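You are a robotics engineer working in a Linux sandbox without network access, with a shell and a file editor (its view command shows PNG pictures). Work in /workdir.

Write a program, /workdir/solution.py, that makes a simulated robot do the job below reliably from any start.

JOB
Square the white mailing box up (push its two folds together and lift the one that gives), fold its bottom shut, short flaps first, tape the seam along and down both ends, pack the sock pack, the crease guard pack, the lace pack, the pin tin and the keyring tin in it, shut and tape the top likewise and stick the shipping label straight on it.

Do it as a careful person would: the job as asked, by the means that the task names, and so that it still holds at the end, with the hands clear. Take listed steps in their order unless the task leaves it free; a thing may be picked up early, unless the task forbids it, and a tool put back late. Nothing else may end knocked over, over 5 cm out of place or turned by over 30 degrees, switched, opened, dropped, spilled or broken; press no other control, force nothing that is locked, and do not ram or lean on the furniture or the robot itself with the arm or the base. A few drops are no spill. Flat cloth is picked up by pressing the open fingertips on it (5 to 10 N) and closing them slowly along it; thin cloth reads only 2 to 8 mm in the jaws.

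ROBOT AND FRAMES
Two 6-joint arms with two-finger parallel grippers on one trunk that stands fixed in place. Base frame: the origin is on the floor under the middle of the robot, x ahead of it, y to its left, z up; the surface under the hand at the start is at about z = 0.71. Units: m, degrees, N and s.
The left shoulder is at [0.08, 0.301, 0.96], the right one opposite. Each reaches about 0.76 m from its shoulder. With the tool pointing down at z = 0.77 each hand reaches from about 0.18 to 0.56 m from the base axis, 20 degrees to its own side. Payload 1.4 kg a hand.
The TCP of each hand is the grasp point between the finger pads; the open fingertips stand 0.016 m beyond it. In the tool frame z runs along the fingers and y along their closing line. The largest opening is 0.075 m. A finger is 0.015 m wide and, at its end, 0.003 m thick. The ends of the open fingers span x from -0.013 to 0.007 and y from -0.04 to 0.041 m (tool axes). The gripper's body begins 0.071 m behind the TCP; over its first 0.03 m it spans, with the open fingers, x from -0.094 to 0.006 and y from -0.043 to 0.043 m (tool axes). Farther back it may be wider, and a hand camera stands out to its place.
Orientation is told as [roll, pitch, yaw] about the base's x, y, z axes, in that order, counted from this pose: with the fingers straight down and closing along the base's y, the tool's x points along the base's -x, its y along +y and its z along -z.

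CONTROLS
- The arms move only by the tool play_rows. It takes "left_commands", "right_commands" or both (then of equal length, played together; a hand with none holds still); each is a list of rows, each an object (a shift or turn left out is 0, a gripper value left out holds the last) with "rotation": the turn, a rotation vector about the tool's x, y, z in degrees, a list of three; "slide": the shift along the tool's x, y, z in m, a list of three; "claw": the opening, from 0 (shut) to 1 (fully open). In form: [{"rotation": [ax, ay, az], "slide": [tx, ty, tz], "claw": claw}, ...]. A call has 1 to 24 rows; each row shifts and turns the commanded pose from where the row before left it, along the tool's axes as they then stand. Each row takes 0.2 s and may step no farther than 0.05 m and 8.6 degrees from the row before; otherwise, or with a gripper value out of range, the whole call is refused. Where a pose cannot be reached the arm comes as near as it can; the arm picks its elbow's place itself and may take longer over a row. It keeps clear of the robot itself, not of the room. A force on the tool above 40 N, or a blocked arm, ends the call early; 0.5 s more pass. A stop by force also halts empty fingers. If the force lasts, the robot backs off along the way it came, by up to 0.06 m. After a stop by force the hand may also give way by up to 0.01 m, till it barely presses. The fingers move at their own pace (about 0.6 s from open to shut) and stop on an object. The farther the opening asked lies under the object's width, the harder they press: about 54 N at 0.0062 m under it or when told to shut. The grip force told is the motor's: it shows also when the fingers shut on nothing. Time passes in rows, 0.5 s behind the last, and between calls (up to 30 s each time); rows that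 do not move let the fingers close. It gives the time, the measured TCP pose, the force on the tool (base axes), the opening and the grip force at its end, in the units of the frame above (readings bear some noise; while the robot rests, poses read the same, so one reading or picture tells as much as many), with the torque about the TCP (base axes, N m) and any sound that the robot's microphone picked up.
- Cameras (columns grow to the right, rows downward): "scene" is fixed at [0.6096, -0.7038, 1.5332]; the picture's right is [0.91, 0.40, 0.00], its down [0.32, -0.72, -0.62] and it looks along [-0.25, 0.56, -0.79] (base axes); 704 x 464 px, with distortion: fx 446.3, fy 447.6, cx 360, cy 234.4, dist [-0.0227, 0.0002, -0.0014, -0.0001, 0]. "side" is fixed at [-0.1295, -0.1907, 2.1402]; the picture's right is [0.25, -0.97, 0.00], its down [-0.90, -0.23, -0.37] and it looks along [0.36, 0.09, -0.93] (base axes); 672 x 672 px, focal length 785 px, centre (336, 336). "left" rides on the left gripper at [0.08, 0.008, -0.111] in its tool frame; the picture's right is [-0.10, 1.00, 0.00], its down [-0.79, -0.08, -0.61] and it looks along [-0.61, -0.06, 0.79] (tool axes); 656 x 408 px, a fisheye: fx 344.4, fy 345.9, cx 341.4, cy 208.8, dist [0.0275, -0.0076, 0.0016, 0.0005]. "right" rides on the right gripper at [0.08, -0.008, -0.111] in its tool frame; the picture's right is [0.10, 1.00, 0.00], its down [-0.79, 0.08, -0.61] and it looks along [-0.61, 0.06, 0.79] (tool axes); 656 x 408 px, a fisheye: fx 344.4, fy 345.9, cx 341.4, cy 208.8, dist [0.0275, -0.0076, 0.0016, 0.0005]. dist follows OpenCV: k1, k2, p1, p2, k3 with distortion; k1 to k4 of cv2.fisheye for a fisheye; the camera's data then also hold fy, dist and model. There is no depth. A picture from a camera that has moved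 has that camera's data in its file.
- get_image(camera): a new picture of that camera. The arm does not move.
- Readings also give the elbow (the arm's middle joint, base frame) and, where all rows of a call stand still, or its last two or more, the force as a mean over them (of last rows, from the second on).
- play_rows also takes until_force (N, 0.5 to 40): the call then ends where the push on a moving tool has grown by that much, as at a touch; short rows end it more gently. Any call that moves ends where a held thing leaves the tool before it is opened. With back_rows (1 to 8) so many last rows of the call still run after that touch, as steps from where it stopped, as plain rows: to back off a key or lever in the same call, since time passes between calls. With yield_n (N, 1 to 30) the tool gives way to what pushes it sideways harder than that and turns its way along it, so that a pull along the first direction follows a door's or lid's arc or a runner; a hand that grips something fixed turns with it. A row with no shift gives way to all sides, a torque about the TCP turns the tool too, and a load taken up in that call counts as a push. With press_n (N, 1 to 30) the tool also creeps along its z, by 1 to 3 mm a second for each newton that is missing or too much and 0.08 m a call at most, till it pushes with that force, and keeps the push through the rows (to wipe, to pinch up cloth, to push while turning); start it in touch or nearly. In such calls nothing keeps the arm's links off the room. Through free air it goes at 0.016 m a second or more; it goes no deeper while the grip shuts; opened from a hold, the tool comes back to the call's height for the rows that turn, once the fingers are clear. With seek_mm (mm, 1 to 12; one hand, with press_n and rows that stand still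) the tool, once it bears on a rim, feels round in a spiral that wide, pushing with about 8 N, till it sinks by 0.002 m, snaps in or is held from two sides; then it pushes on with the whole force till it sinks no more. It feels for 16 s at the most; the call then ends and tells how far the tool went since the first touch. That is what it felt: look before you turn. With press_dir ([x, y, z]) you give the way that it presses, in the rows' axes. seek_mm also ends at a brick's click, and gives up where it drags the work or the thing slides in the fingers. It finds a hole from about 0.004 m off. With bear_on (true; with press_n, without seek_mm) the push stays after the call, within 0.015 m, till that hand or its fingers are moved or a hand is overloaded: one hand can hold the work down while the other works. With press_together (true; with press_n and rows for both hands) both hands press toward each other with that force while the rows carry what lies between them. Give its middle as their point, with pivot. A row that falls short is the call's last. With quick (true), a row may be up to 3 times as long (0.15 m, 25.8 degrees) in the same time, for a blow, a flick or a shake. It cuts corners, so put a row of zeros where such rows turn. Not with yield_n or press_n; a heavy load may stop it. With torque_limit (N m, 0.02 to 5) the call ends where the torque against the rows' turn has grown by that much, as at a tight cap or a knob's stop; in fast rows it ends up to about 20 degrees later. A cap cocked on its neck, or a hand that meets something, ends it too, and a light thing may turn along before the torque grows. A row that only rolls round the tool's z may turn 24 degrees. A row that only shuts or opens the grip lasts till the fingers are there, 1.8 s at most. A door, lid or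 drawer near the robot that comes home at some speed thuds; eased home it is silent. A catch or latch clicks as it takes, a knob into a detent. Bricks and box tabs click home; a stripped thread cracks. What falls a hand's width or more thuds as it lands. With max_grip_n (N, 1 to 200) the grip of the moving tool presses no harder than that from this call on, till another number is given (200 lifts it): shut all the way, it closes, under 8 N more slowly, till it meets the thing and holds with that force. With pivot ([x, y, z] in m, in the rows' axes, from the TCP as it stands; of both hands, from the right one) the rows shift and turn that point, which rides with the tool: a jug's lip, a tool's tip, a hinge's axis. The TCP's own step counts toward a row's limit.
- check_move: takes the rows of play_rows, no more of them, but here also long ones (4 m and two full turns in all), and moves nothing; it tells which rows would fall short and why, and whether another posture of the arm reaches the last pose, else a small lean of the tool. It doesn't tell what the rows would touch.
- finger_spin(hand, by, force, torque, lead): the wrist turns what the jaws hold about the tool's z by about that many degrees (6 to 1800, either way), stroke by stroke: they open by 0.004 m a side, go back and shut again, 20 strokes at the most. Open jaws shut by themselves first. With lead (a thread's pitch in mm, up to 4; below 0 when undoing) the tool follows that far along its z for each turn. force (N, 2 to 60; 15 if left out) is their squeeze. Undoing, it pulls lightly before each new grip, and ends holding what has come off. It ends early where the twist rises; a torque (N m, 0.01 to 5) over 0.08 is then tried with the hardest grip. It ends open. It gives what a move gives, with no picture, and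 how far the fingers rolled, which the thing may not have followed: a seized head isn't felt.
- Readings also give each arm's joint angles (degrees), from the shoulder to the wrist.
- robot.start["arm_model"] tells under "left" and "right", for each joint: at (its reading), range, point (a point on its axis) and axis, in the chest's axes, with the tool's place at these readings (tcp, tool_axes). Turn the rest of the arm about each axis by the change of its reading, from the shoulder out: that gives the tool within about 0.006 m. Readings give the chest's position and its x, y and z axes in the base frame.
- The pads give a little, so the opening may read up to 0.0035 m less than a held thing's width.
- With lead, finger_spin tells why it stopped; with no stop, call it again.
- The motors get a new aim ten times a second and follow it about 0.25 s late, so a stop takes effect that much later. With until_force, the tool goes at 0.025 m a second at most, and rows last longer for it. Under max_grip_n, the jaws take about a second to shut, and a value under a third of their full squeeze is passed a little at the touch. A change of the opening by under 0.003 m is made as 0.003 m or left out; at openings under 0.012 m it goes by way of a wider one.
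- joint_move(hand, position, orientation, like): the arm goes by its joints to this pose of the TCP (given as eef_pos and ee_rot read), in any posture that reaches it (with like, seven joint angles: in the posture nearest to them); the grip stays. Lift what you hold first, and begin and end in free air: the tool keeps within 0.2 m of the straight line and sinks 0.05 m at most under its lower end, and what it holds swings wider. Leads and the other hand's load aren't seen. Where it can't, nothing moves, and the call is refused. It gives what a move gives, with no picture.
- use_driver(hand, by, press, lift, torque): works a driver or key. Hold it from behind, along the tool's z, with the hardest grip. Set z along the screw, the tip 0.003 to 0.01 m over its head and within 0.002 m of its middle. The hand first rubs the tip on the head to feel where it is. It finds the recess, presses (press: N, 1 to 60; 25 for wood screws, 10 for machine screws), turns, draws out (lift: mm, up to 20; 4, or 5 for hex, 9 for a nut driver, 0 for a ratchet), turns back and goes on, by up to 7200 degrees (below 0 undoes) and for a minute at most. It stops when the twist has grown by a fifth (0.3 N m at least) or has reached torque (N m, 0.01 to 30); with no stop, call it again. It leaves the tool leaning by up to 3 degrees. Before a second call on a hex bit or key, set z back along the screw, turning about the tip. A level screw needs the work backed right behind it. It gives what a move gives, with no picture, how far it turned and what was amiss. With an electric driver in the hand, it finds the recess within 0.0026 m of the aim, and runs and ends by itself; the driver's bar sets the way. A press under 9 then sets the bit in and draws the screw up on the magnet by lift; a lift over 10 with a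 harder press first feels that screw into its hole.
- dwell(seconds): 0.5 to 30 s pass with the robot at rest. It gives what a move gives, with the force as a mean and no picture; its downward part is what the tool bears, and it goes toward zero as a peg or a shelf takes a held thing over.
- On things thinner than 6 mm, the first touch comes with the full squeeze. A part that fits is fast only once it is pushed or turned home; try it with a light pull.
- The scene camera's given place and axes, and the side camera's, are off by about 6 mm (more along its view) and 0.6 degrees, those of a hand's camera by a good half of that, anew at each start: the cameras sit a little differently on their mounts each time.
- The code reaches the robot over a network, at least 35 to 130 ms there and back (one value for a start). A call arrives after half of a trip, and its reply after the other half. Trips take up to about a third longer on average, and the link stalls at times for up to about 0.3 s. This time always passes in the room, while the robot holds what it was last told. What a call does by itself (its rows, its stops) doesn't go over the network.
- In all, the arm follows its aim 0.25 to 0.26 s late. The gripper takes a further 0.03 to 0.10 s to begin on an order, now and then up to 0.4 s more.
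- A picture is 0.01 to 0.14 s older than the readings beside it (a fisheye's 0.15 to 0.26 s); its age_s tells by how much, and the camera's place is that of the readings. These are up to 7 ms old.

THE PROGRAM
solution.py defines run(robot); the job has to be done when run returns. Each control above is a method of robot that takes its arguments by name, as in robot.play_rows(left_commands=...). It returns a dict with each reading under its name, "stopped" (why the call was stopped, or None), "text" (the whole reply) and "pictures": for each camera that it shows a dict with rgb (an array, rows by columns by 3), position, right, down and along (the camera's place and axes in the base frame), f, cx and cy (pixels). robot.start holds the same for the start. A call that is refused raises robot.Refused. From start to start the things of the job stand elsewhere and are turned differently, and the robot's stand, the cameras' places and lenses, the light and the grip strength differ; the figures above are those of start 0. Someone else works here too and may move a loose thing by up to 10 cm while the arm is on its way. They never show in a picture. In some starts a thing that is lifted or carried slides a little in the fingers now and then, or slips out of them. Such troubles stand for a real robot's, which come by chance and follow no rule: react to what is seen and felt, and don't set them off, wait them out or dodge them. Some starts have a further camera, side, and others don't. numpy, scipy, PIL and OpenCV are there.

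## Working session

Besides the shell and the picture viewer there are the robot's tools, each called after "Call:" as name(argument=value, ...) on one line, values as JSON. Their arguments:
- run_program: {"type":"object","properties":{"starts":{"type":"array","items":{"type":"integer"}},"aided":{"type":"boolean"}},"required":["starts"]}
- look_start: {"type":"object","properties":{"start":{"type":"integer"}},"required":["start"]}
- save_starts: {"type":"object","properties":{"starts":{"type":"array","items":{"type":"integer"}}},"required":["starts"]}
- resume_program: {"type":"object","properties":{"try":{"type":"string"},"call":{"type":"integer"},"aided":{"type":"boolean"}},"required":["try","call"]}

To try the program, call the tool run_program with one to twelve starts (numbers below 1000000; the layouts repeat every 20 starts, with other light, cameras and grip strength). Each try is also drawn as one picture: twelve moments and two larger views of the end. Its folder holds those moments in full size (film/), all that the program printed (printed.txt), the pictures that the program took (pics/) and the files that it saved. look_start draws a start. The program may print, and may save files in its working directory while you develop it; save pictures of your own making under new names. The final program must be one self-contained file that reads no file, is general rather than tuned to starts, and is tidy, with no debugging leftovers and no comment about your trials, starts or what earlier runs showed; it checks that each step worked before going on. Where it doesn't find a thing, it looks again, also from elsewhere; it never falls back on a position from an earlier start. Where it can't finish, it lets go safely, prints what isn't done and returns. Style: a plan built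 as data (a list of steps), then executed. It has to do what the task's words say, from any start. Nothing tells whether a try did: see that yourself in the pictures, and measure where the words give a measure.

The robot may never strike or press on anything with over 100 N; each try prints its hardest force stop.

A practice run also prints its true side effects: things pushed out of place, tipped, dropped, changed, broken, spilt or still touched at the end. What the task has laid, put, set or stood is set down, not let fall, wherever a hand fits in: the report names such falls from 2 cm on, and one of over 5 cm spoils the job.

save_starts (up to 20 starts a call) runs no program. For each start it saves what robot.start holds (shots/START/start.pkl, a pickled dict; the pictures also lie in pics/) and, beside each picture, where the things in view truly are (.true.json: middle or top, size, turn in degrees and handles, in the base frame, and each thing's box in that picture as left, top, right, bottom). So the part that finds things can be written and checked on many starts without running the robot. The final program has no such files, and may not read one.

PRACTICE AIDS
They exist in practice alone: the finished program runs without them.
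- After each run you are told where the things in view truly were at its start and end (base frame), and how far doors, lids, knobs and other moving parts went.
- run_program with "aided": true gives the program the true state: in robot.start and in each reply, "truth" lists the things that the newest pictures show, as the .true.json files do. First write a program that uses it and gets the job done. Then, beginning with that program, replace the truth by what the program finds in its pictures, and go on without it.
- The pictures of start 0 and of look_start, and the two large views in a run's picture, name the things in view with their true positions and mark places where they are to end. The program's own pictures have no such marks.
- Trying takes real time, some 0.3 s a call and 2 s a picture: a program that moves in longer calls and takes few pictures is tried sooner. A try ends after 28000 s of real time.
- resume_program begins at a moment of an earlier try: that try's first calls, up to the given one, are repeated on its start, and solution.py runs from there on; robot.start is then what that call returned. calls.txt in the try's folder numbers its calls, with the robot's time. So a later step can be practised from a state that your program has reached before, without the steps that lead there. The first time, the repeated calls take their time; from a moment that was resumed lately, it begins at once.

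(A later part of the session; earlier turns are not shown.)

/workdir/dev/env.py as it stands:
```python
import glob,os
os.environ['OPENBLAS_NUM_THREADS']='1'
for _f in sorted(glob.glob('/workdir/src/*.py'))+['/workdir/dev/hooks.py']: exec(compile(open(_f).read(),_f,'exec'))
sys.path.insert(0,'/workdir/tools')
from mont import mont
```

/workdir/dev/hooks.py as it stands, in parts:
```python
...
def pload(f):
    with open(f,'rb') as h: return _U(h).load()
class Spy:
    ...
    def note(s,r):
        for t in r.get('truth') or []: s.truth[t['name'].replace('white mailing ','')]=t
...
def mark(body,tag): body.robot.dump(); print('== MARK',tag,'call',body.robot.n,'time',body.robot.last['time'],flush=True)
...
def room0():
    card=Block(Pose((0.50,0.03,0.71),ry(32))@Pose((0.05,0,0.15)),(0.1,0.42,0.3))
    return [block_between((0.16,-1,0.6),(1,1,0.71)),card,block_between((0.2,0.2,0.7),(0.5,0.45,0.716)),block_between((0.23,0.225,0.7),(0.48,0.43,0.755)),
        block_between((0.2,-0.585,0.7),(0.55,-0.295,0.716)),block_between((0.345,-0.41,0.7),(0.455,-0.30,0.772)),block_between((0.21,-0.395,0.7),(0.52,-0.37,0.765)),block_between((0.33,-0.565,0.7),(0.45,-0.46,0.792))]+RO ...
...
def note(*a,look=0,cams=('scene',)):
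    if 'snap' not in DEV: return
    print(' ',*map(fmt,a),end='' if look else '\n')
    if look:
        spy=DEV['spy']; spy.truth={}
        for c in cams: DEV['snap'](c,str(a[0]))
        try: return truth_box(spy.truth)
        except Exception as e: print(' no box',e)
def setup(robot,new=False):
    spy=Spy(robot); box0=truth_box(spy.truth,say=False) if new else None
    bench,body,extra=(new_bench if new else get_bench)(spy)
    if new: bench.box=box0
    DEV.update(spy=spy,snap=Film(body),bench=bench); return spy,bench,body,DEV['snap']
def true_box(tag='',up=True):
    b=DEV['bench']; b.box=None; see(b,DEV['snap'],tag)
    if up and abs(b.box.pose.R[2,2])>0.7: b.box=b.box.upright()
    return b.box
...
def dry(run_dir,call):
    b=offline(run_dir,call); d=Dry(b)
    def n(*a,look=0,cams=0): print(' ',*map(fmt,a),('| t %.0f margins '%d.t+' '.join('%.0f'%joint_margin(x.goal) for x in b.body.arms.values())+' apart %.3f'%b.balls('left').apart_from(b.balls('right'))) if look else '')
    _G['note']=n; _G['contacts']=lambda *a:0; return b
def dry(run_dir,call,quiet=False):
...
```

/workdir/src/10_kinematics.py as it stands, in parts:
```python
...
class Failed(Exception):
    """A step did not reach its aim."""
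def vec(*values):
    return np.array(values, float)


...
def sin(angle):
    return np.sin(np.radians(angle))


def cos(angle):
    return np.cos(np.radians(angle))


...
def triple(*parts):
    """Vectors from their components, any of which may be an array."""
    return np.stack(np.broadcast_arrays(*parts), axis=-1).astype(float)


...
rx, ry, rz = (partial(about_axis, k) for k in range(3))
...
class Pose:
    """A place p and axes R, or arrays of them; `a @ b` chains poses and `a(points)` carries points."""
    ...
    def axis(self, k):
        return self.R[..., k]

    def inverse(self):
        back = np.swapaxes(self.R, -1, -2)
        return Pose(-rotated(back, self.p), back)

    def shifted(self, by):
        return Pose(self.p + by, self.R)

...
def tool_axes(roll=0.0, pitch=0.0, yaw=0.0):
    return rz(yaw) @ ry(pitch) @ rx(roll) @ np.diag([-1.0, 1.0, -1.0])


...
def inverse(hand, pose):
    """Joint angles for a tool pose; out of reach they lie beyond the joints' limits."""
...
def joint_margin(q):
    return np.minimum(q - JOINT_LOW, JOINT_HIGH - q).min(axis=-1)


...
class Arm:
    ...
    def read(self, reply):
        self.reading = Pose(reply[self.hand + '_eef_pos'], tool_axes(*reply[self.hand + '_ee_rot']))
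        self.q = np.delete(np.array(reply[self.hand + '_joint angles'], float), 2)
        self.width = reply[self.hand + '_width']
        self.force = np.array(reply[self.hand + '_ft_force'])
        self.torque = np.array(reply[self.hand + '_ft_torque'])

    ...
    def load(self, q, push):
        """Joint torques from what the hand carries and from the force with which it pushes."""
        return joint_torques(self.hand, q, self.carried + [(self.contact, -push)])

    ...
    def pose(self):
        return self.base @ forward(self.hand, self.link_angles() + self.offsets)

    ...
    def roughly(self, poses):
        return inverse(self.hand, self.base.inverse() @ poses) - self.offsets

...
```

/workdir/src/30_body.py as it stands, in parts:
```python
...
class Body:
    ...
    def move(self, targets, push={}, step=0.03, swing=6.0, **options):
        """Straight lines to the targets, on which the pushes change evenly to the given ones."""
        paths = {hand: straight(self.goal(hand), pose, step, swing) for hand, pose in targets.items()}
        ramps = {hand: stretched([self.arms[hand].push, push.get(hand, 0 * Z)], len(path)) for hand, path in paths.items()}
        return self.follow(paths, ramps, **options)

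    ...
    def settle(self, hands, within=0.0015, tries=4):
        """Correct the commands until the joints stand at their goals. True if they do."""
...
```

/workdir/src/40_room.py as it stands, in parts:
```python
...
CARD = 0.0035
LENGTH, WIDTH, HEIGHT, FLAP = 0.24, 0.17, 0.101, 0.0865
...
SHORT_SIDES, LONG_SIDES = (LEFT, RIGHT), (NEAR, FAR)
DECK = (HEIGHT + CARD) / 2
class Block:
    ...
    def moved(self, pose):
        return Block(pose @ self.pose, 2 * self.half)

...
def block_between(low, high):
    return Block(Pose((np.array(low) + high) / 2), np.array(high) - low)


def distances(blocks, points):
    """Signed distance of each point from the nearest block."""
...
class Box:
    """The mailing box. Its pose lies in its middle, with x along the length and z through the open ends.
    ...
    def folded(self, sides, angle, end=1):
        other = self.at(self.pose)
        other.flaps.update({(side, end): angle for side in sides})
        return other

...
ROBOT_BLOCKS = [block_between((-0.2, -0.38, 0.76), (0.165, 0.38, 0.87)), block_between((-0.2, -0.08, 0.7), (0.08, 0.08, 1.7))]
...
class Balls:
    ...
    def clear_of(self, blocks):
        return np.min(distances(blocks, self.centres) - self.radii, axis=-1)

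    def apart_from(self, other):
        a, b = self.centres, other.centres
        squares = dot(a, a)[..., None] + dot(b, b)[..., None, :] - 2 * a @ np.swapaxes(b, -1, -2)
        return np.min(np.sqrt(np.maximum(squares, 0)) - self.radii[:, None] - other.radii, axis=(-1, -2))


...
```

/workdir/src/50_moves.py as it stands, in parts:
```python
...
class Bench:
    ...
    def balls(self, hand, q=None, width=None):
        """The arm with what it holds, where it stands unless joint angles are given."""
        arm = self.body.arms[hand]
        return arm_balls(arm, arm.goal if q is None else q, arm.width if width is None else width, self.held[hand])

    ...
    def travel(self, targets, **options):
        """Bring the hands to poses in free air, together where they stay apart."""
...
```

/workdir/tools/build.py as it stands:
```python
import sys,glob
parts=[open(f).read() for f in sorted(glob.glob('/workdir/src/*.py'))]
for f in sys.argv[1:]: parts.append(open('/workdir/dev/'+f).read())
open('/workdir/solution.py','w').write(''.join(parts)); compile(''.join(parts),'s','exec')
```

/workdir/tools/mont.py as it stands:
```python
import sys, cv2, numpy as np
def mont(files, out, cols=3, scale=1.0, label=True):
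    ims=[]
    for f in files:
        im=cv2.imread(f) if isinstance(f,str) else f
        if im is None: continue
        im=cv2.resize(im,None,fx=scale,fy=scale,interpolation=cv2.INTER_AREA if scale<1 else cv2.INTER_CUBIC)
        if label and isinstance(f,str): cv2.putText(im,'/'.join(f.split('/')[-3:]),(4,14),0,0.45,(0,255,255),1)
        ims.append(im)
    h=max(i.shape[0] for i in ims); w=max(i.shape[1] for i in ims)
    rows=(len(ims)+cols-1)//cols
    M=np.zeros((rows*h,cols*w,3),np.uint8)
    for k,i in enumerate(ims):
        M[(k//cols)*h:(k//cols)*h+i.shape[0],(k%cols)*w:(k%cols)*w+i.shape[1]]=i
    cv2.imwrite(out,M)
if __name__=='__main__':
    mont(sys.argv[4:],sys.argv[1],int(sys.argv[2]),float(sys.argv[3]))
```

Call:
resume_program(try="052_start40", call=108, aided=true)

```text
start 40: the program ran to its end; ended at 295 s after 52 calls; force stops 0; side effects: prize carton back bottom is still touched; prize carton front bottom is still touched; picture: runs/054_start40/film.png
truly, at the start (base frame, m): white mailing box middle [0.335, 0.035, 0.712], turned -90.0 degrees; sock pack middle [0.445, 0.37, 0.735], turned -90.0 degrees; white mailing box inside top [0.29, 0.035, 0.798], turned -90.0 degrees; crease guard pack middle [0.35, 0.375, 0.733], turned -90.0 degrees; lace pack middle [0.26, 0.38, 0.729], turned -90.0 degrees; pin tin middle [0.405, 0.25, 0.729], turned -90.0 degrees; keyring tin middle [0.29, 0.255, 0.727], turned -90.0 degrees; shipping label middle [0.37, -0.512, 0.791], turned -90.0 degrees; white mailing box front bottom flap middle [0.241, 0.035, 0.712], turned to 0.0 degrees (shut 90.0, open 0.0); white mailing box left bottom flap middle [0.245, 0.07, 0.719], turned to 0.0 degrees (shut 90.0, open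 0.0); white mailing box left wall middle [0.335, 0.07, 0.719], turned to 2.0 degrees (shut 90.0, open 0.0); white mailing box back bottom flap middle [0.241, -0.135, 0.722], turned to 0.0 degrees (shut 90.0, open 0.0); white mailing box back wall middle [0.335, -0.135, 0.722], turned to 178.0 degrees (shut 90.0, open 0.0); white mailing box right bottom flap middle [0.245, -0.17, 0.715], turned to -0.0 degrees (shut 90.0, open 0.0); white mailing box right wall middle [0.335, -0.17, 0.715], turned to 2.0 degrees (shut 90.0, open 0.0); white mailing box front top flap middle [0.429, 0.035, 0.712], turned to 0.0 degrees (shut 90.0, open 0.0)
truly, at the end (base frame, m): white mailing box middle [0.269, -0.005, 0.846], turned -110.0 degrees; sock pack middle [0.445, 0.37, 0.735], turned -90.0 degrees; white mailing box inside top [0.35, -0.034, 0.891], turned -110.0 degrees; crease guard pack middle [0.35, 0.375, 0.733], turned -90.0 degrees; lace pack middle [0.26, 0.38, 0.729], turned -90.0 degrees; pin tin middle [0.405, 0.25, 0.729], turned -90.0 degrees; keyring tin middle [0.29, 0.255, 0.727], turned -90.0 degrees; shipping label middle [0.37, -0.512, 0.791], turned -90.0 degrees; white mailing box left bottom flap middle [0.379, 0.042, 0.893], turned to 90.9 degrees (shut 90.0, open 0.0); white mailing box back bottom flap middle [0.393, -0.044, 0.897], turned to 90.3 degrees (shut 90.0, open 0.0); white mailing box front bottom flap middle [0.309, -0.019, 0.897], turned to 90.3 degrees (shut 90.0, open 0.0); white mailing box left wall middle [0.392, 0.083, 0.846], turned to 91.7 degrees (shut 90.0, open 0.0); white mailing box back wall middle [0.434, -0.059, 0.846], turned to 88.3 degrees (shut 90.0, open 0.0); white mailing box right bottom flap middle [0.324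, -0.105, 0.893], turned to 90.4 degrees (shut 90.0, open 0.0); white mailing box left top flap middle [0.392, 0.083, 0.757], turned to 0.0 degrees (shut 90.0, open 0.0); white mailing box back top flap middle [0.433, -0.058, 0.753], turned to 0.5 degrees (shut 90.0, open 0.0)
truly, parts that move: white mailing box front bottom flap turns from 90 (shut) to 0 (open) degrees: 0 at the start, 0 to 90.3 on the way, 90.3 at the end; white mailing box left bottom flap turns from 90 (shut) to 0 (open) degrees: 0 at the start, 0 to 91.1 on the way, 90.9 at the end; white mailing box left wall turns from 90 (shut) to 0 (open) degrees: 2 at the start, 2 to 91.9 on the way, 91.7 at the end; white mailing box back bottom flap turns from 90 (shut) to 0 (open) degrees: 0 at the start, 0 to 90.3 on the way, 90.3 at the end; white mailing box back wall turns from 90 (shut) to 0 (open) degrees: 178 at the start, 88.1 to 178 on the way, 88.3 at the end; white mailing box right bottom flap turns from 90 (shut) to 0 (open) degrees: -0 at the start, -0 to 90.5 on the way, 90.4 at the end; white mailing box right wall turns from 90 (shut) to 0 (open) degrees: 2 at the start, 2 to 91.9 on the way, 91.7 at the end; white mailing box front top flap turns from 90 (shut) to 0 (open) degrees: 0 at the start, 0 to 0.8 on the way, 0.8 at the end
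== RESUMED 114
  short   box [ 0.34  -0.031  0.846] u [ 0.04  1.   -0.  ] w [-0. -0. -1.] yaw 87.9 corner 89.7 fit mm 0.8/9 B:91,90,0,0 T:0,-0,0,0
  sweep 0 0 | -4 -2 | 6 6
  sweep 6 6 | 5 5 | 6.4 6
  sweep 15 15 | 14 13 | 6.2 5.8
  sweep 23 23 | 21 16 | 6 5.8
  sweep 26 26 | 23 19 | 6 6.8
  sweep 29 29 | 27 30 | 6.2 7.8
  sweep 37 37 | 34 35 | 6.2 7.2
  sweep 44 44 | 43 43 | 6.4 7.2
  sweep 53 53 | 52 54 | 6.2 7
  sweep 62 62 | 61 61 | 6 6.4
  sweep 83 83 | 85 84 | 5.8 6.2
  creased   box [ 0.339 -0.029  0.846] u [ 0.05  1.   -0.  ] w [ 0. -0. -1.] yaw 87.2 corner 89.6 fit mm 0.7/9 B:91,90,85,85 T:0,0,0,0
  long   box [ 0.338 -0.029  0.846] u [ 0.05  1.   -0.  ] w [ 0. -0. -1.] yaw 87.0 corner 90.0 fit mm 0.6/10 B:91,90,52,50 T:0,0,1,0
== MARK long call 137 time 245.9
  clamp left [ -0.639 -15.     -3.908 -15.   ] 1.289
  clamp right [ 8.308 15.     1.637 14.972] 1.211
  carried l [  3.   5. -17.] [ 0.23 -0.  ] 3.4 r [ -2.   5. -19.] [-0.26 -0.01] -4.9 c [ 0.351 -0.031  0.85 ] u [0.34 0.94 0.02] rot 89 cor 88
  shifted   box [ 0.351 -0.032  0.846] u [ 0.34  0.94 -0.  ] w [ 0. -0. -1.] yaw 70.1 corner 88.3 fit mm 0.8/4 B:0,90,0,0 T:0,-0,0,0
== MARK shifted call 153 time 275.9
  seam l [0.371 0.025 0.899] F[ -0.4  -0.7 -15.5] r [ 0.277 -0.448  0.973] F[-0.4  0.   4.5]   box [ 0.351 -0.032  0.846] u [0.34 0.94 0.  ] w [-0.  0. -1.] yaw 70.3 corner 88.3 fit mm 0.7/9 B:91,90,90,90 T:0,0,0,0
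== MARK seam call 166 time 294.9
```

```bash
cd /workdir; python3 -c "
exec(open('dev/env.py').read())
V=pload('runs/054_start40/views.pkl'); print([(i,v.name,v.tag) for i,v in enumerate(V)])"; tools/v 2 0.9 -3 -2 -1 -5; grep -n "" runs/054_start40/calls.txt | sed -n '146,161p' | cut -d: -f2 | tr '\n' ';'
```

```text
[(0, 'scene', 'short'), (1, 'side', 'short'), (2, 'scene', 'creased'), (3, 'scene', 'long'), (4, 'side', 'long'), (5, 'scene', 'carried'), (6, 'scene', 'shifted'), (7, 'side', 'shifted'), (8, 'scene', 'seam'), (9, 'side', 'seam'), (10, 'left', 'seam')]
11
146 276.0 s get_image;147 276.2 s get_image;148 283.0 s play_rows;149 284.0 s play_rows;150 285.1 s play_rows;151 286.3 s play_rows;152 287.5 s play_rows;153 288.8 s play_rows;154 290.0 s play_rows;155 291.4 s play_rows;156 292.9 s play_rows;157 294.9 s play_rows;158 295.0 s get_image;159 295.2 s get_image;160 295.3 s get_image;
```

View /workdir/view/a.png

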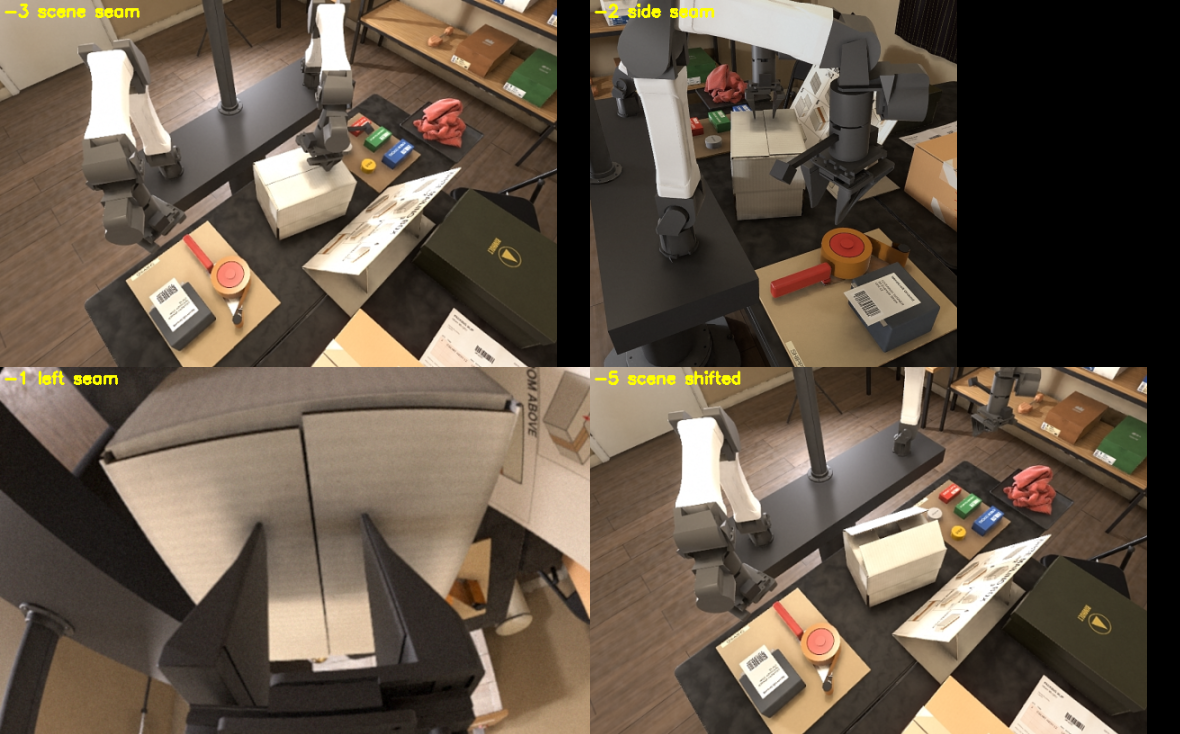

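```bash
cd /workdir && cat > src/65_tape.py <<'EOF'


# ---------------------------------------------------------------- taping

# The gun's axes: the origin is in the middle of the roll, x points from the handle to the head, z is up when it lies.
ROLLER, ROLLER_RADIUS, BLADE = vec(0.105, -0.0608, 0), 0.012, vec(0.094, -0.034, 0)
GUN_CENTRE, GUN_WEIGHT = vec(-0.01, -0.012, 0), 4.3
GUN_GRIP = Pose((-0.112, -0.028, -0.003), tool_axes(0, -30, 0))
GUN_BALLS = np.array([(0.03 * cos(a), 0.03 * sin(a), 0, 0.03) for a in range(0, 360, 60)]
                     + [(0.1, -0.055, z, 0.018) for z in (-0.012, 0.012)] + [(0.07, -0.045, 0, 0.025), (-0.175, -0.028, 0, 0.018)])


class Gun:
    def __init__(self, pose):
        self.pose = pose

    def blocks(self):
        parts = ((-0.054, -0.054, -0.035), (0.054, 0.054, 0.028)), ((-0.19, -0.04, -0.035), (-0.05, -0.016, 0.017)), ((0.05, -0.075, -0.035), (0.12, -0.02, 0.028))
        return [block_between(*part).moved(self.pose) for part in parts]


def take_gun(bench):
    body, arm = bench.body, bench.body.arms['right']
    grip = bench.things['gun'].pose @ GUN_GRIP
    bench.travel({'right': grip @ Pose(-0.06 * Z)}, claw=0.05)
    body.settle(['right'])
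    body.move({'right': grip}, step=0.015)
    body.grip(['right'], 0)
    if not 0.016 < arm.width < 0.027:
        raise Failed('the handle of the tape gun is not in the hand')
    in_hand = GUN_GRIP.inverse()
    arm.carried, arm.contact = [(in_hand(GUN_CENTRE), -GUN_WEIGHT * Z)], in_hand(ROLLER)
    bench.held['right'] = np.column_stack([in_hand(GUN_BALLS[:, :3]), GUN_BALLS[:, 3]])
    body.move({'right': grip.shifted(0.09 * Z)}, step=0.012)
    del bench.things['gun']


def rolling(box, along, up, tilt):
    """The right hand's pose with the gun's roller `along` the seam and `up` from the flaps, the handle trailing by `tilt`."""
    axes = np.column_stack([-Z, -X, Y]) @ rz(-tilt)
    return box.pose @ Pose(triple(along, 0, DECK + up), axes) @ Pose(-ROLLER) @ GUN_GRIP
EOF
cat > dev/x20.py <<'EOF'
GUN0=Pose((0.3996,-0.3551,0.745))
def room1(bench):
    bench.fixtures=room0()[:5]+room0()[7:8]
    bench.things['gun']=Gun(GUN0)
def go(bench):
    body=bench.body; box=bench.box; arm=body.arms['right']; room1(bench); take_gun(bench); note('lifted',look=1,cams=('right','scene'))
    e=LENGTH/2+CARD; r=ROLLER_RADIUS; g=20; u=box.pose.axis(0)
    bench.travel({'right':rolling(box,-e-r-0.025,0.0,g)})
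    body.move({'right':rolling(box,-e-r-0.015,-0.02,g)}); body.settle(['right'])
    note('ready',arm.miss,look=1,cams=('right','left','side','scene')); mark(body,'ready')
def run(robot):
    spy,bench,body,snap=setup(robot); true_box('held'); go(bench); print(spy.truth.keys())
EOF
cat > dev/t5.py <<'EOF'
exec(open('/workdir/dev/env.py').read()); exec(open('/workdir/dev/x20.py').read()); mark=lambda *a:0
b=dry('runs/054_start40',157); b.box=Box(Pose((0.351,-0.032,0.846),rz(70.3))).folded(SHORT_SIDES+LONG_SIDES,90); go(b)
for g in (0,10,20,30,40):
    print(g,[int(joint_margin(b.body.arms['right'].roughly(rolling(b.box,x,0.012,g)))) for x in (-0.14,-0.07,0,0.07,0.14,0.2)],[int(1000*b.balls('right',b.body.arms['right'].roughly(rolling(b.box,x,0.012,g))).apart_from(b.balls('left'))) for x in (-0.14,-0.1,-0.07,-0.04,0)])
EOF
python3 dev/t5.py; python3 tools/build.py hooks.py x20.py
```

```text
Traceback (most recent call last):
  File "/workdir/dev/t5.py", line 2, in <module>
    b=dry('runs/054_start40',157); b.box=Box(Pose((0.351,-0.032,0.846),rz(70.3))).folded(SHORT_SIDES+LONG_SIDES,90); go(b)
                                                                                                                     ~~^^^
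  File "<string>", line 6, in go
  File "/workdir/src/65_tape.py", line 30, in take_gun
    raise Failed('the handle of the tape gun is not in the hand')
Failed: the handle of the tape gun is not in the hand
```

```bash
cd /workdir && sed -i "s/    if not 0.016 < arm.width < 0.027:/    if not 0.016 < arm.width < 0.027 and 'snap' in DEV: #DEVFIX/" src/65_tape.py && python3 dev/t5.py; python3 tools/build.py hooks.py x20.py
```

```text
  lifted | t 10 jr 11 roomr -19 apart 288Traceback (most recent call last):
  File "/workdir/dev/t5.py", line 2, in <module>
    b=dry('runs/054_start40',157); b.box=Box(Pose((0.351,-0.032,0.846),rz(70.3))).folded(SHORT_SIDES+LONG_SIDES,90); go(b)
                                                                                                                     ~~^^^
  File "<string>", line 8, in go
  File "/workdir/src/50_moves.py", line 59, in travel
    goals = {hand: body.states(hand, [pose])[0, :6] for hand, pose in targets.items()}
                   ~~~~~~~~~~~^^^^^^^^^^^^^^
  File "/workdir/src/30_body.py", line 112, in states
    raise Failed(f'the {hand} hand cannot reach where it has to go')
Failed: the right hand cannot reach where it has to go
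```

```bash
cd /workdir && cat > dev/t5.py <<'EOF'
exec(open('/workdir/dev/env.py').read()); exec(open('/workdir/dev/x20.py').read()); mark=lambda *a:0
b=dry('runs/054_start40',157); arm=b.body.arms['right']; room1(b)
for beta in (0,10,20,30,40):
    G=Pose((-0.112,-0.028,-0.003),tool_axes(0,-beta,0)); q=arm.roughly(GUN0@G); B=b.balls('right',q,0.03); d=distances(ROBOT_BLOCKS+b.fixtures,B.centres)-B.radii
    print('pick',beta,q.round(),d.min().round(3),d.argmin(),B.centres[d.argmin()], 'cam',(GUN0@G)((0.08,0,-0.111)))
for z in (0.846,0.762):
  box=Box(Pose((0.351,-0.032,z),rz(70.3)))
  for beta in (0,30):
    GUN_GRIP=Pose((-0.112,-0.028,-0.003),tool_axes(0,-beta,0))
    for g in (-20,0,20,40):
        print(z,beta,g,*[arm.roughly(rolling(box,x,up,g)).round().astype(int) for x,up in ((-0.15,-0.02),(0,0.012),(0.19,0.03))])
EOF
python3 dev/t5.py
```

```text
pick 0 [-18.  29. 131.  20.  88. -19.] 0.01 1 [ 0.297 -0.367  0.73 ] cam [ 0.208 -0.383  0.853]
pick 10 [-20.  23. 142.   7.  85. -21.] 0.002 28 [ 0.19  -0.383  0.837] cam [ 0.19  -0.383  0.837]
pick 20 [-22.  18. 151.  -7.  81. -22.] -0.013 28 [ 0.174 -0.383  0.819] cam [ 0.174 -0.383  0.819]
pick 30 [-25.  17. 160. -24.  77. -24.] -0.02 28 [ 0.163 -0.383  0.798] cam [ 0.163 -0.383  0.798]
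pick 40 [-29.  21. 168. -45.  71. -25.] -0.02 28 [ 0.155 -0.383  0.776] cam [ 0.155 -0.383  0.776]
0.846 0 -20 [ 64 -14 155 -44 172 165] [ 66  14 117 -29 175 170] [ 67  60  37  11 176 175]
0.846 0 0 [  62  -33  166  -37  170 -177] [  65    2  132  -34  174 -172] [  67   40   74   -7  175 -167]
0.846 0 20 [  58  -58  177  -25  166 -159] [  64   -8  148  -42  173 -154] [  67   28   97  -21  175 -148]
0.846 0 40 [  50 -108  185   15  159 -140] [  63   -9  162  -55  172 -135] [  66   24  115  -36  175 -129]
0.846 30 -20 [  64    0  107   83  149 -103] [ 66  39  48 107 149 -99] [ 67 105 -72 163 148 -97]
0.846 30 0 [  61  -27  127   66  146 -109] [  65    8   90   74  147 -101] [ 67  83 -38 131 147 -98]
0.846 30 20 [  52  -59  146   52  139 -118] [  63  -17  121   47  145 -102] [ 66  27  69  60 146 -98]
0.846 30 40 [  -3  -96  162   48   86 -139] [  61  -40  149   22  141 -103] [ 66   7 111  19 145 -97]
0.762 0 -20 [ 64  13 163 -78 173 166] [ 66  25 125 -47 175 170] [ 67  61  53  -6 176 176]
0.762 0 0 [  62    7  177  -88  171 -177] [  66   16  140  -56  174 -172] [  67   46   83  -22  176 -166]
0.762 0 20 [  58   63  190 -159  167 -158] [  65   14  155  -70  173 -153] [  67   37  104  -36  175 -147]
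0.762 0 40 [  51 -226  181  138  159 -140] [  64   25  166  -94  172 -135] [  66   37  119  -52  175 -129]
0.762 30 -20 [  64    5  122   64  149 -103] [ 66  36  72  87 149 -99] [ 67 108 -63 151 148 -97]
0.762 30 0 [  61  -25  145   46  147 -108] [  65    9  108   56  147 -101] [ 67  78 -13 110 147 -98]
0.762 30 20 [  53  -64  166   38  139 -117] [  64  -13  138   27  145 -102] [ 66  27  87  41 146 -98]
0.762 30 40 [  -3 -130  177   66   86 -139] [  61  -29  166   -5  142 -102] [ 66  14 123  -1 145 -97]
```

```bash
cd /workdir && cat > dev/c3.py <<'EOF'
import json,glob
for s in range(20):
    T={}
    for f in glob.glob(f'shots/{s}/pics/*.true.json'):
        j=json.load(open(f)); j=j if isinstance(j,list) else j.get('things',j.get('truth'))
        for t in j: T[t['name']]=t
    g=lambda n:(' '.join('%6.3f'%v for v in T[n].get('centre',T[n].get('top'))[:2])+' %5.0f'%T[n]['yaw']) if n in T else '-'
    print('%2d'%s,'box',g('white mailing box'),'| label',g('shipping label'),'| sock',g('sock pack'),'| gun',g('red tape gun'),'| tan',g('tan work board'), 'side' if glob.glob(f'shots/{s}/pics/*side*') else '')
EOF
python3 dev/c3.py
```

```text
 0 box  0.335  0.035   -90 | label  0.370 -0.512   -90 | sock  0.445  0.370   -90 | gun - | tan - side
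 1 box  0.339 -0.001  -105 | label  0.363 -0.593   -88 | sock  0.431  0.329   -93 | gun - | tan - side
 2 box  0.308  0.094   -96 | label  0.370 -0.462   -90 | sock  0.445  0.420   -90 | gun - | tan - side
 3 box  0.485 -0.015   -90 | label  0.520 -0.562   -90 | sock  0.385  0.258    95 | gun - | tan - side
 4 box  0.319  0.042   -88 | label  0.382 -0.465   -88 | sock  0.445  0.420   -90 | gun - | tan - side
 5 box  0.338 -0.109   -89 | label  0.377 -0.627   -92 | sock  0.445  0.270   -90 | gun - | tan - side
 6 box  0.389  0.144   -84 | label  0.483 -0.506   -90 | sock  0.517  0.465   -94 | gun - | tan - side
 7 box  0.465 -0.110   -87 | label  0.510 -0.620   -90 | sock  0.507  0.147   179 | gun  0.502 -0.473     0 | tan  0.504 -0.548   -90 side
 8 box  0.338  0.072   -81 | label  0.370 -0.507   -86 | sock  0.424  0.424   -89 | gun - | tan - side
 9 box  0.442  0.037  -102 | label  0.470 -0.479   -94 | sock  0.379  0.488    -3 | gun  0.474 -0.332    -4 | tan  0.470 -0.407   -94 side
10 box  0.381 -0.056   -95 | label  0.425 -0.643   -92 | sock  0.495  0.270   -90 | gun - | tan - side
11 box  0.458  0.039   -82 | label  0.537 -0.521   -83 | sock  0.595  0.370   -90 | gun - | tan - side
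12 box  0.231  0.140   -80 | label  0.311 -0.440   -90 | sock  0.395  0.470   -90 | gun - | tan - side
13 box  0.365 -0.097   -89 | label  0.382 -0.624   -85 | sock  0.429  0.280   -86 | gun - | tan - side
14 box  0.294  0.008   -96 | label  0.361 -0.589   -89 | sock  0.445  0.320   -90 | gun - | tan - side
15 box  0.433 -0.039  -100 | label  0.467 -0.559   -96 | sock  0.332  0.197    95 | gun - | tan - side
16 box  0.335  0.085   -90 | label  0.370 -0.462   -90 | sock  0.445  0.420   -90 | gun  0.363 -0.315     0 | tan  0.365 -0.390   -90 side
17 box  0.481  0.078   -84 | label  0.524 -0.465   -95 | sock  0.595  0.420   -90 | gun  0.531 -0.318    -5 | tan  0.526 -0.393   -95 side
18 box  0.385  0.135   -90 | label  0.420 -0.412   -90 | sock  0.495  0.470   -90 | gun - | tan - side
19 box  0.385  0.135   -90 | label  0.420 -0.412   -90 | sock  0.495  0.470   -90 | gun - | tan - side
```

```bash
cd /workdir && cat > dev/t5.py <<'EOF'
exec(open('/workdir/dev/env.py').read()); exec(open('/workdir/dev/x20.py').read()); mark=lambda *a:0
b=dry('runs/054_start40',157); arm=b.body.arms['right']
al=vec(-0.14,-0.06,0.03,0.12,0.19); up=vec(-0.01,0.012,0.012,0.012,0.02)
def margin(box,beta,g,gx):
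    G=Pose((gx,-0.028,-0.003),tool_axes(0,-beta,0))
    P=box@Pose(triple(al,0,DECK+up),np.column_stack([-Z,-X,Y])@rz(-g))@Pose(-ROLLER)@G
    q=arm.roughly(P); B=b.balls('right',q,0.022)
    return min(joint_margin(q).min(),B.clear_of(ROBOT_BLOCKS).min()*500)
for gx in (-0.085,-0.12):
 for beta in (20,30,40,50,60,75):
  for hd in (70,80,90):
    o=[]
    for z in (0.846,0.762):
      for x,y in ((0.31,0.04),(0.35,-0.13),(0.35,0),(0.39,-0.13),(0.39,0.04)):
        m=[(margin(Pose((x,y,z),rz(hd)),beta,g,gx),g) for g in range(-50,41,10)]; o.append('%3.0f@%3d'%max(m))
    print(gx,beta,hd,*o)
EOF
python3 dev/t5.py
```

```text
-0.085 20 70 -18@ 40 -30@-10   5@ 20 -32@ 40   7@ 40 -18@ 40 -24@-20   5@ 10 -32@ 40   6@ 20
-0.085 20 80  -9@ 30 -44@ 40 -17@ 40 -37@ 40 -14@ 40  -9@ 20 -44@ 40 -20@ 40 -37@ 40 -14@ 40
-0.085 20 90 -19@ 40 -48@ 40 -26@ 40 -42@ 40 -23@ 40 -24@ 30 -48@ 40 -26@ 40 -42@ 40 -23@ 40
-0.085 30 70 -12@ 30 -19@-10   6@ 30 -33@-10   7@ 40 -12@ 30 -19@-10   6@ 20 -32@-20   8@ 20
-0.085 30 80  -6@ 40 -44@-20 -18@ 10 -50@ 40 -15@ 40  -7@ 30 -38@-30 -15@  0 -50@ 40 -15@ 40
-0.085 30 90 -23@ 40 -60@ 30 -32@ 40 -55@-40 -26@ 40 -22@  0 -59@-50 -32@ 40 -53@-50 -26@ 40
-0.085 40 70  -9@ 30 -25@  0   8@ 30 -33@  0   5@ 30  -9@ 30 -15@-10   8@ 20 -26@-10   7@ 20
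-0.085 40 80  -6@ 30 -42@-10 -17@ 10 -46@-20 -18@ 40  -6@ 30 -34@-20 -15@  0 -43@-20 -17@ 10
-0.085 40 90 -22@ 10 -51@-30 -35@  0 -54@ 40 -31@ 40 -18@  0 -50@-30 -32@-10 -53@ 40 -31@ 40
-0.085 50 70  -2@ 40 -26@  0   5@ 20 -32@  0   0@ 30  -2@ 40 -14@-10   9@ 10 -28@-10   3@ 20
-0.085 50 80  -3@ 20 -39@-10 -18@ 10 -44@-10 -20@ 20  -3@ 20 -37@-20 -18@ 10 -40@-20 -17@ 10
-0.085 50 90 -23@ 10 -50@-20 -39@ 10 -55@-20 -35@ 10 -23@ 10 -45@-30 -33@  0 -49@-30 -35@ 10
-0.085 60 70   4@ 30 -34@  0  -3@ 20 -37@  0  -6@ 30   4@ 30 -28@  0   0@ 10 -33@  0  -2@ 20
-0.085 60 80 -10@ 20 -49@-10 -30@ 20 -51@  0 -24@ 20  -2@ 10 -37@-10 -21@ 10 -42@-10 -24@ 20
-0.085 60 90 -31@ 10 -51@ 40 -41@ 10 -50@ 40 -41@ 20 -26@ 10 -45@-20 -33@  0 -50@-20 -36@ 10
-0.085 75 70  -1@ 30 -49@  0 -16@ 20 -49@ 10 -18@ 30   7@ 20 -33@  0 -16@ 20 -36@  0 -11@ 20
-0.085 75 80 -21@ 20 -51@ 40 -39@ 20 -49@ 40 -36@ 20 -21@ 20 -42@-10 -27@ 10 -46@-10 -31@ 20
-0.085 75 90 -43@ 20 -56@ 20 -45@ 10 -56@ 30 -48@ 20 -31@ 10 -53@-10 -45@ 10 -55@-10 -40@ 10
-0.12 20 70 -19@ 30 -28@-10   5@ 40 -37@ 40   5@ 20 -20@ 20 -23@-20   4@ 20 -37@ 40   5@ 20
-0.12 20 80  -8@ 40 -50@ 40 -21@ 40 -41@ 40 -17@ 40  -9@ 30 -50@ 40 -21@ 40 -41@ 40 -17@ 40
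-0.12 20 90 -23@ 40 -52@ 40 -30@ 40 -45@ 40 -25@ 40 -23@ 40 -52@ 40 -30@ 40 -45@ 40 -25@ 40
-0.12 30 70 -15@ 30 -27@  0   7@ 40 -36@  0   5@ 30 -16@ 30 -17@-10   6@ 30 -31@-10   7@ 20
-0.12 30 80  -8@ 40 -41@-20 -19@ 10 -50@-20 -18@ 40  -9@ 30 -40@-20 -15@  0 -48@-30 -18@ 40
-0.12 30 90 -25@ 10 -54@ 40 -37@ 40 -59@-30 -29@ 40 -22@  0 -53@ 40 -37@-10 -59@-40 -29@ 40
-0.12 40 70  -9@ 40 -25@  0   8@ 20 -33@  0   2@ 30  -9@ 40 -20@-10   8@ 20 -27@-10   5@ 20
-0.12 40 80  -6@ 20 -41@-10 -18@ 10 -47@-10 -21@ 20  -5@ 20 -35@-20 -18@ 10 -41@-20 -18@ 10
-0.12 40 90 -24@ 10 -53@-20 -38@  0 -54@ 20 -36@ 40 -23@ 10 -46@-30 -35@  0 -54@ 20 -35@  0
-0.12 50 70  -2@ 40 -36@  0   3@ 20 -38@  0  -3@ 30  -2@ 40 -25@  0   3@ 20 -32@  0   2@ 20
-0.12 50 80  -6@ 20 -48@-10 -28@ 20 -51@-10 -23@ 20  -2@ 10 -37@-10 -19@ 10 -43@-10 -22@ 20
-0.12 50 90 -30@ 10 -47@ 40 -40@ 10 -54@ 10 -40@ 20 -24@ 10 -46@-20 -33@  0 -52@-20 -36@ 10
-0.12 60 70   5@ 40 -46@  0  -6@ 20 -46@ 10 -10@ 30   4@ 20 -28@  0  -5@ 20 -33@  0  -3@ 20
-0.12 60 80 -13@ 20 -44@ 40 -33@ 20 -51@  0 -26@ 20 -12@ 20 -35@-10 -22@ 10 -40@-10 -26@ 20
-0.12 60 90 -38@ 20 -50@ 30 -42@ 10 -53@ 30 -43@ 20 -27@ 10 -48@-20 -37@  0 -48@-20 -37@ 10
-0.12 75 70  -8@ 30 -41@ 40 -21@ 20 -51@ 10 -23@ 30   5@ 20 -33@  0 -19@ 20 -39@  0 -13@ 20
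-0.12 75 80 -25@ 20 -49@ 30 -43@ 20 -55@ 30 -44@ 20 -25@ 20 -49@ 30 -29@ 10 -52@  0 -34@ 20
-0.12 75 90 -47@ 20 -51@ 40 -51@ 10 -54@ 40 -51@ 20 -33@ 10 -51@ 40 -47@ 10 -54@-10 -45@ 10
```

```bash
cd /workdir && cat > dev/t5.py <<'EOF'
exec(open('/workdir/dev/env.py').read()); exec(open('/workdir/dev/x20.py').read()); mark=lambda *a:0
b=dry('runs/054_start40',157); hand=sys.argv[1]; arm=b.body.arms[hand]
al=vec(-0.14,-0.06,0.03,0.12,0.18); up=vec(-0.01,0.012,0.012,0.012,0.02)
gs=np.arange(-65,41,5.)
def margin(box,beta,gx):
    G=Pose((gx,-0.028,-0.003),tool_axes(0,-beta,0))
    P=box@Pose(triple(al,0,DECK+up),(np.column_stack([-Z,-X,Y])@rz(-gs))[:,None])@Pose(-ROLLER)@G
    q=arm.roughly(P); B=b.balls(hand,q,0.022)
    return np.minimum(joint_margin(q),B.clear_of(ROBOT_BLOCKS)*500).min(axis=1)
cases=[(x,y,z) for z in (0.846,0.762) for x,y in ((0.31,0.04),(0.35,-0.13),(0.35,0),(0.39,-0.13),(0.39,0.04))]
R=[]
for beta in range(-20,181,10):
  for hd in list(range(50,131,10))+list(range(-130,-49,10)):
    M=np.array([margin(Pose(c,rz(hd)),beta,-0.125) for c in cases])
    R.append((M.max(1).min(),beta,hd,' '.join('%3.0f@%3d'%(m.max(),gs[m.argmax()]) for m in M)))
for r in sorted(R)[::-1][:16]: print('%.0f'%r[0],*r[1:])
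print(); 
for r in [r for r in sorted(R)[::-1] if abs(r[2])==90][:6]: print('%.0f'%r[0],*r[1:])
EOF
python3 dev/t5.py right; echo; python3 dev/t5.py left | head -8
```

```text
33 150 -60  33@-40  33@-15  37@-30  38@-10  39@-35  33@-40  35@-15  37@-30  40@-15  39@-35
30 160 -50  30@-40  30@-10  33@-30  34@-10  39@-30  30@-40  30@-10  33@-30  34@-10  39@-30
30 150 -70  32@-45  36@-20  38@-35  41@-15  40@-40  30@-45  38@-20  38@-35  43@-15  40@-40
30 150 -50  33@-35  30@-10  35@-25  32@ -5  37@-25  33@-35  34@-15  35@-25  39@-10  38@-30
28 160 -60  31@-45  34@-15  35@-35  36@-15  41@-35  28@-40  33@-15  35@-35  36@-15  40@-35
27 140 -80  33@-45  27@-10  38@-35  30@ -5  43@-40  31@-45  42@-20  39@-35  45@-20  43@-40
26 140 -90  29@-50  28@-10  38@-40  30@-15  43@-45  26@-45  42@-25  35@-40  48@-20  40@-40
24 140 -70  34@-40  24@-10  33@-30  28@ -5  38@-35  34@-40  39@-15  38@-35  42@-15  43@-35
23 150 -80  30@-50  37@-25  38@-40  44@-20  41@-45  23@-45  37@-25  32@-40  46@-20  39@-40
22 170 -50  32@-45  26@-15  34@-30  31@ -5  38@-35  26@-40  22@-10  30@-30  26@ -5  38@-35
21 160 -70  32@-50  36@-20  36@-40  38@-20  41@-40  21@-45  33@-20  32@-35  38@-15  38@-40
21 140 -60  31@-35  21@ -5  26@-20  23@ -5  28@-20  34@-35  35@-15  40@-30  40@-10  43@-30
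20 170 -60  31@-50  30@-15  36@-40  35@-15  42@-40  20@-45  24@-15  28@-35  29@-10  36@-40
18 140 -100  20@-55  26@-15  36@-45  31@-20  41@-50  18@-45  41@-25  29@-35  48@-25  32@-40
17 140 -50  23@-25  17@ -5  21@-15  22@  0  17@-10  34@-35  33@-10  36@-25  36@ -5  36@-25
16 150 -90  25@-55  40@-25  36@-45  46@-25  40@-50  16@-45  37@-25  27@-40  44@-20  31@-40

26 140 -90  29@-50  28@-10  38@-40  30@-15  43@-45  26@-45  42@-25  35@-40  48@-20  40@-40
16 150 -90  25@-55  40@-25  36@-45  46@-25  40@-50  16@-45  37@-25  27@-40  44@-20  31@-40
14 130 -90  25@-40  14@-10  24@-35  15@-10  37@-45  33@-45  33@-10  41@-35  36@-10  46@-40
8 160 -90  15@-55  35@-30  28@-50  44@-25  32@-50   8@-45  28@-25  18@-35  34@-20  23@-35
1 170 -90  10@-60  34@-30  22@-50  39@-30  24@-50   1@-45  20@-20  12@-35  25@-15  17@-35
-1 120 -90  13@-35   1@-10  10@-30  -1@-15  20@-50  31@-35  21@-10  29@-30  23@-10  38@-40

32 150 -120  32@ 30  32@ 40  38@ 30  39@ 40  44@ 20  32@ 30  32@ 40  38@ 30  39@ 40  44@ 20
31 140 -110  33@ 35  32@ 40  42@ 30  39@ 40  40@ 20  33@ 35  31@ 40  42@ 30  39@ 40  46@ 25
31 150 -130  31@ 25  38@ 40  38@ 25  40@ 35  42@ 15  31@ 25  38@ 40  38@ 25  40@ 35  42@ 15
31 140 -120  31@ 25  37@ 40  38@ 25  41@ 40  34@ 15  35@ 30  37@ 40  40@ 25  41@ 40  47@ 20
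29 160 -130  30@ 25  33@ 40  37@ 25  41@ 40  40@ 15  29@ 25  34@ 40  37@ 25  41@ 40  40@ 15
26 160 -120  31@ 30  26@ 40  38@ 30  35@ 40  40@ 20  28@ 25  26@ 40  33@ 30  34@ 40  40@ 20
26 140 -100  33@ 35  27@ 40  42@ 35  33@ 40  46@ 25  32@ 30  26@ 40  37@ 35  34@ 40  46@ 25
25 150 -110  31@ 35  25@ 40  38@ 35  34@ 40  45@ 25  30@ 30  26@ 40  36@ 30  33@ 40  45@ 25
```

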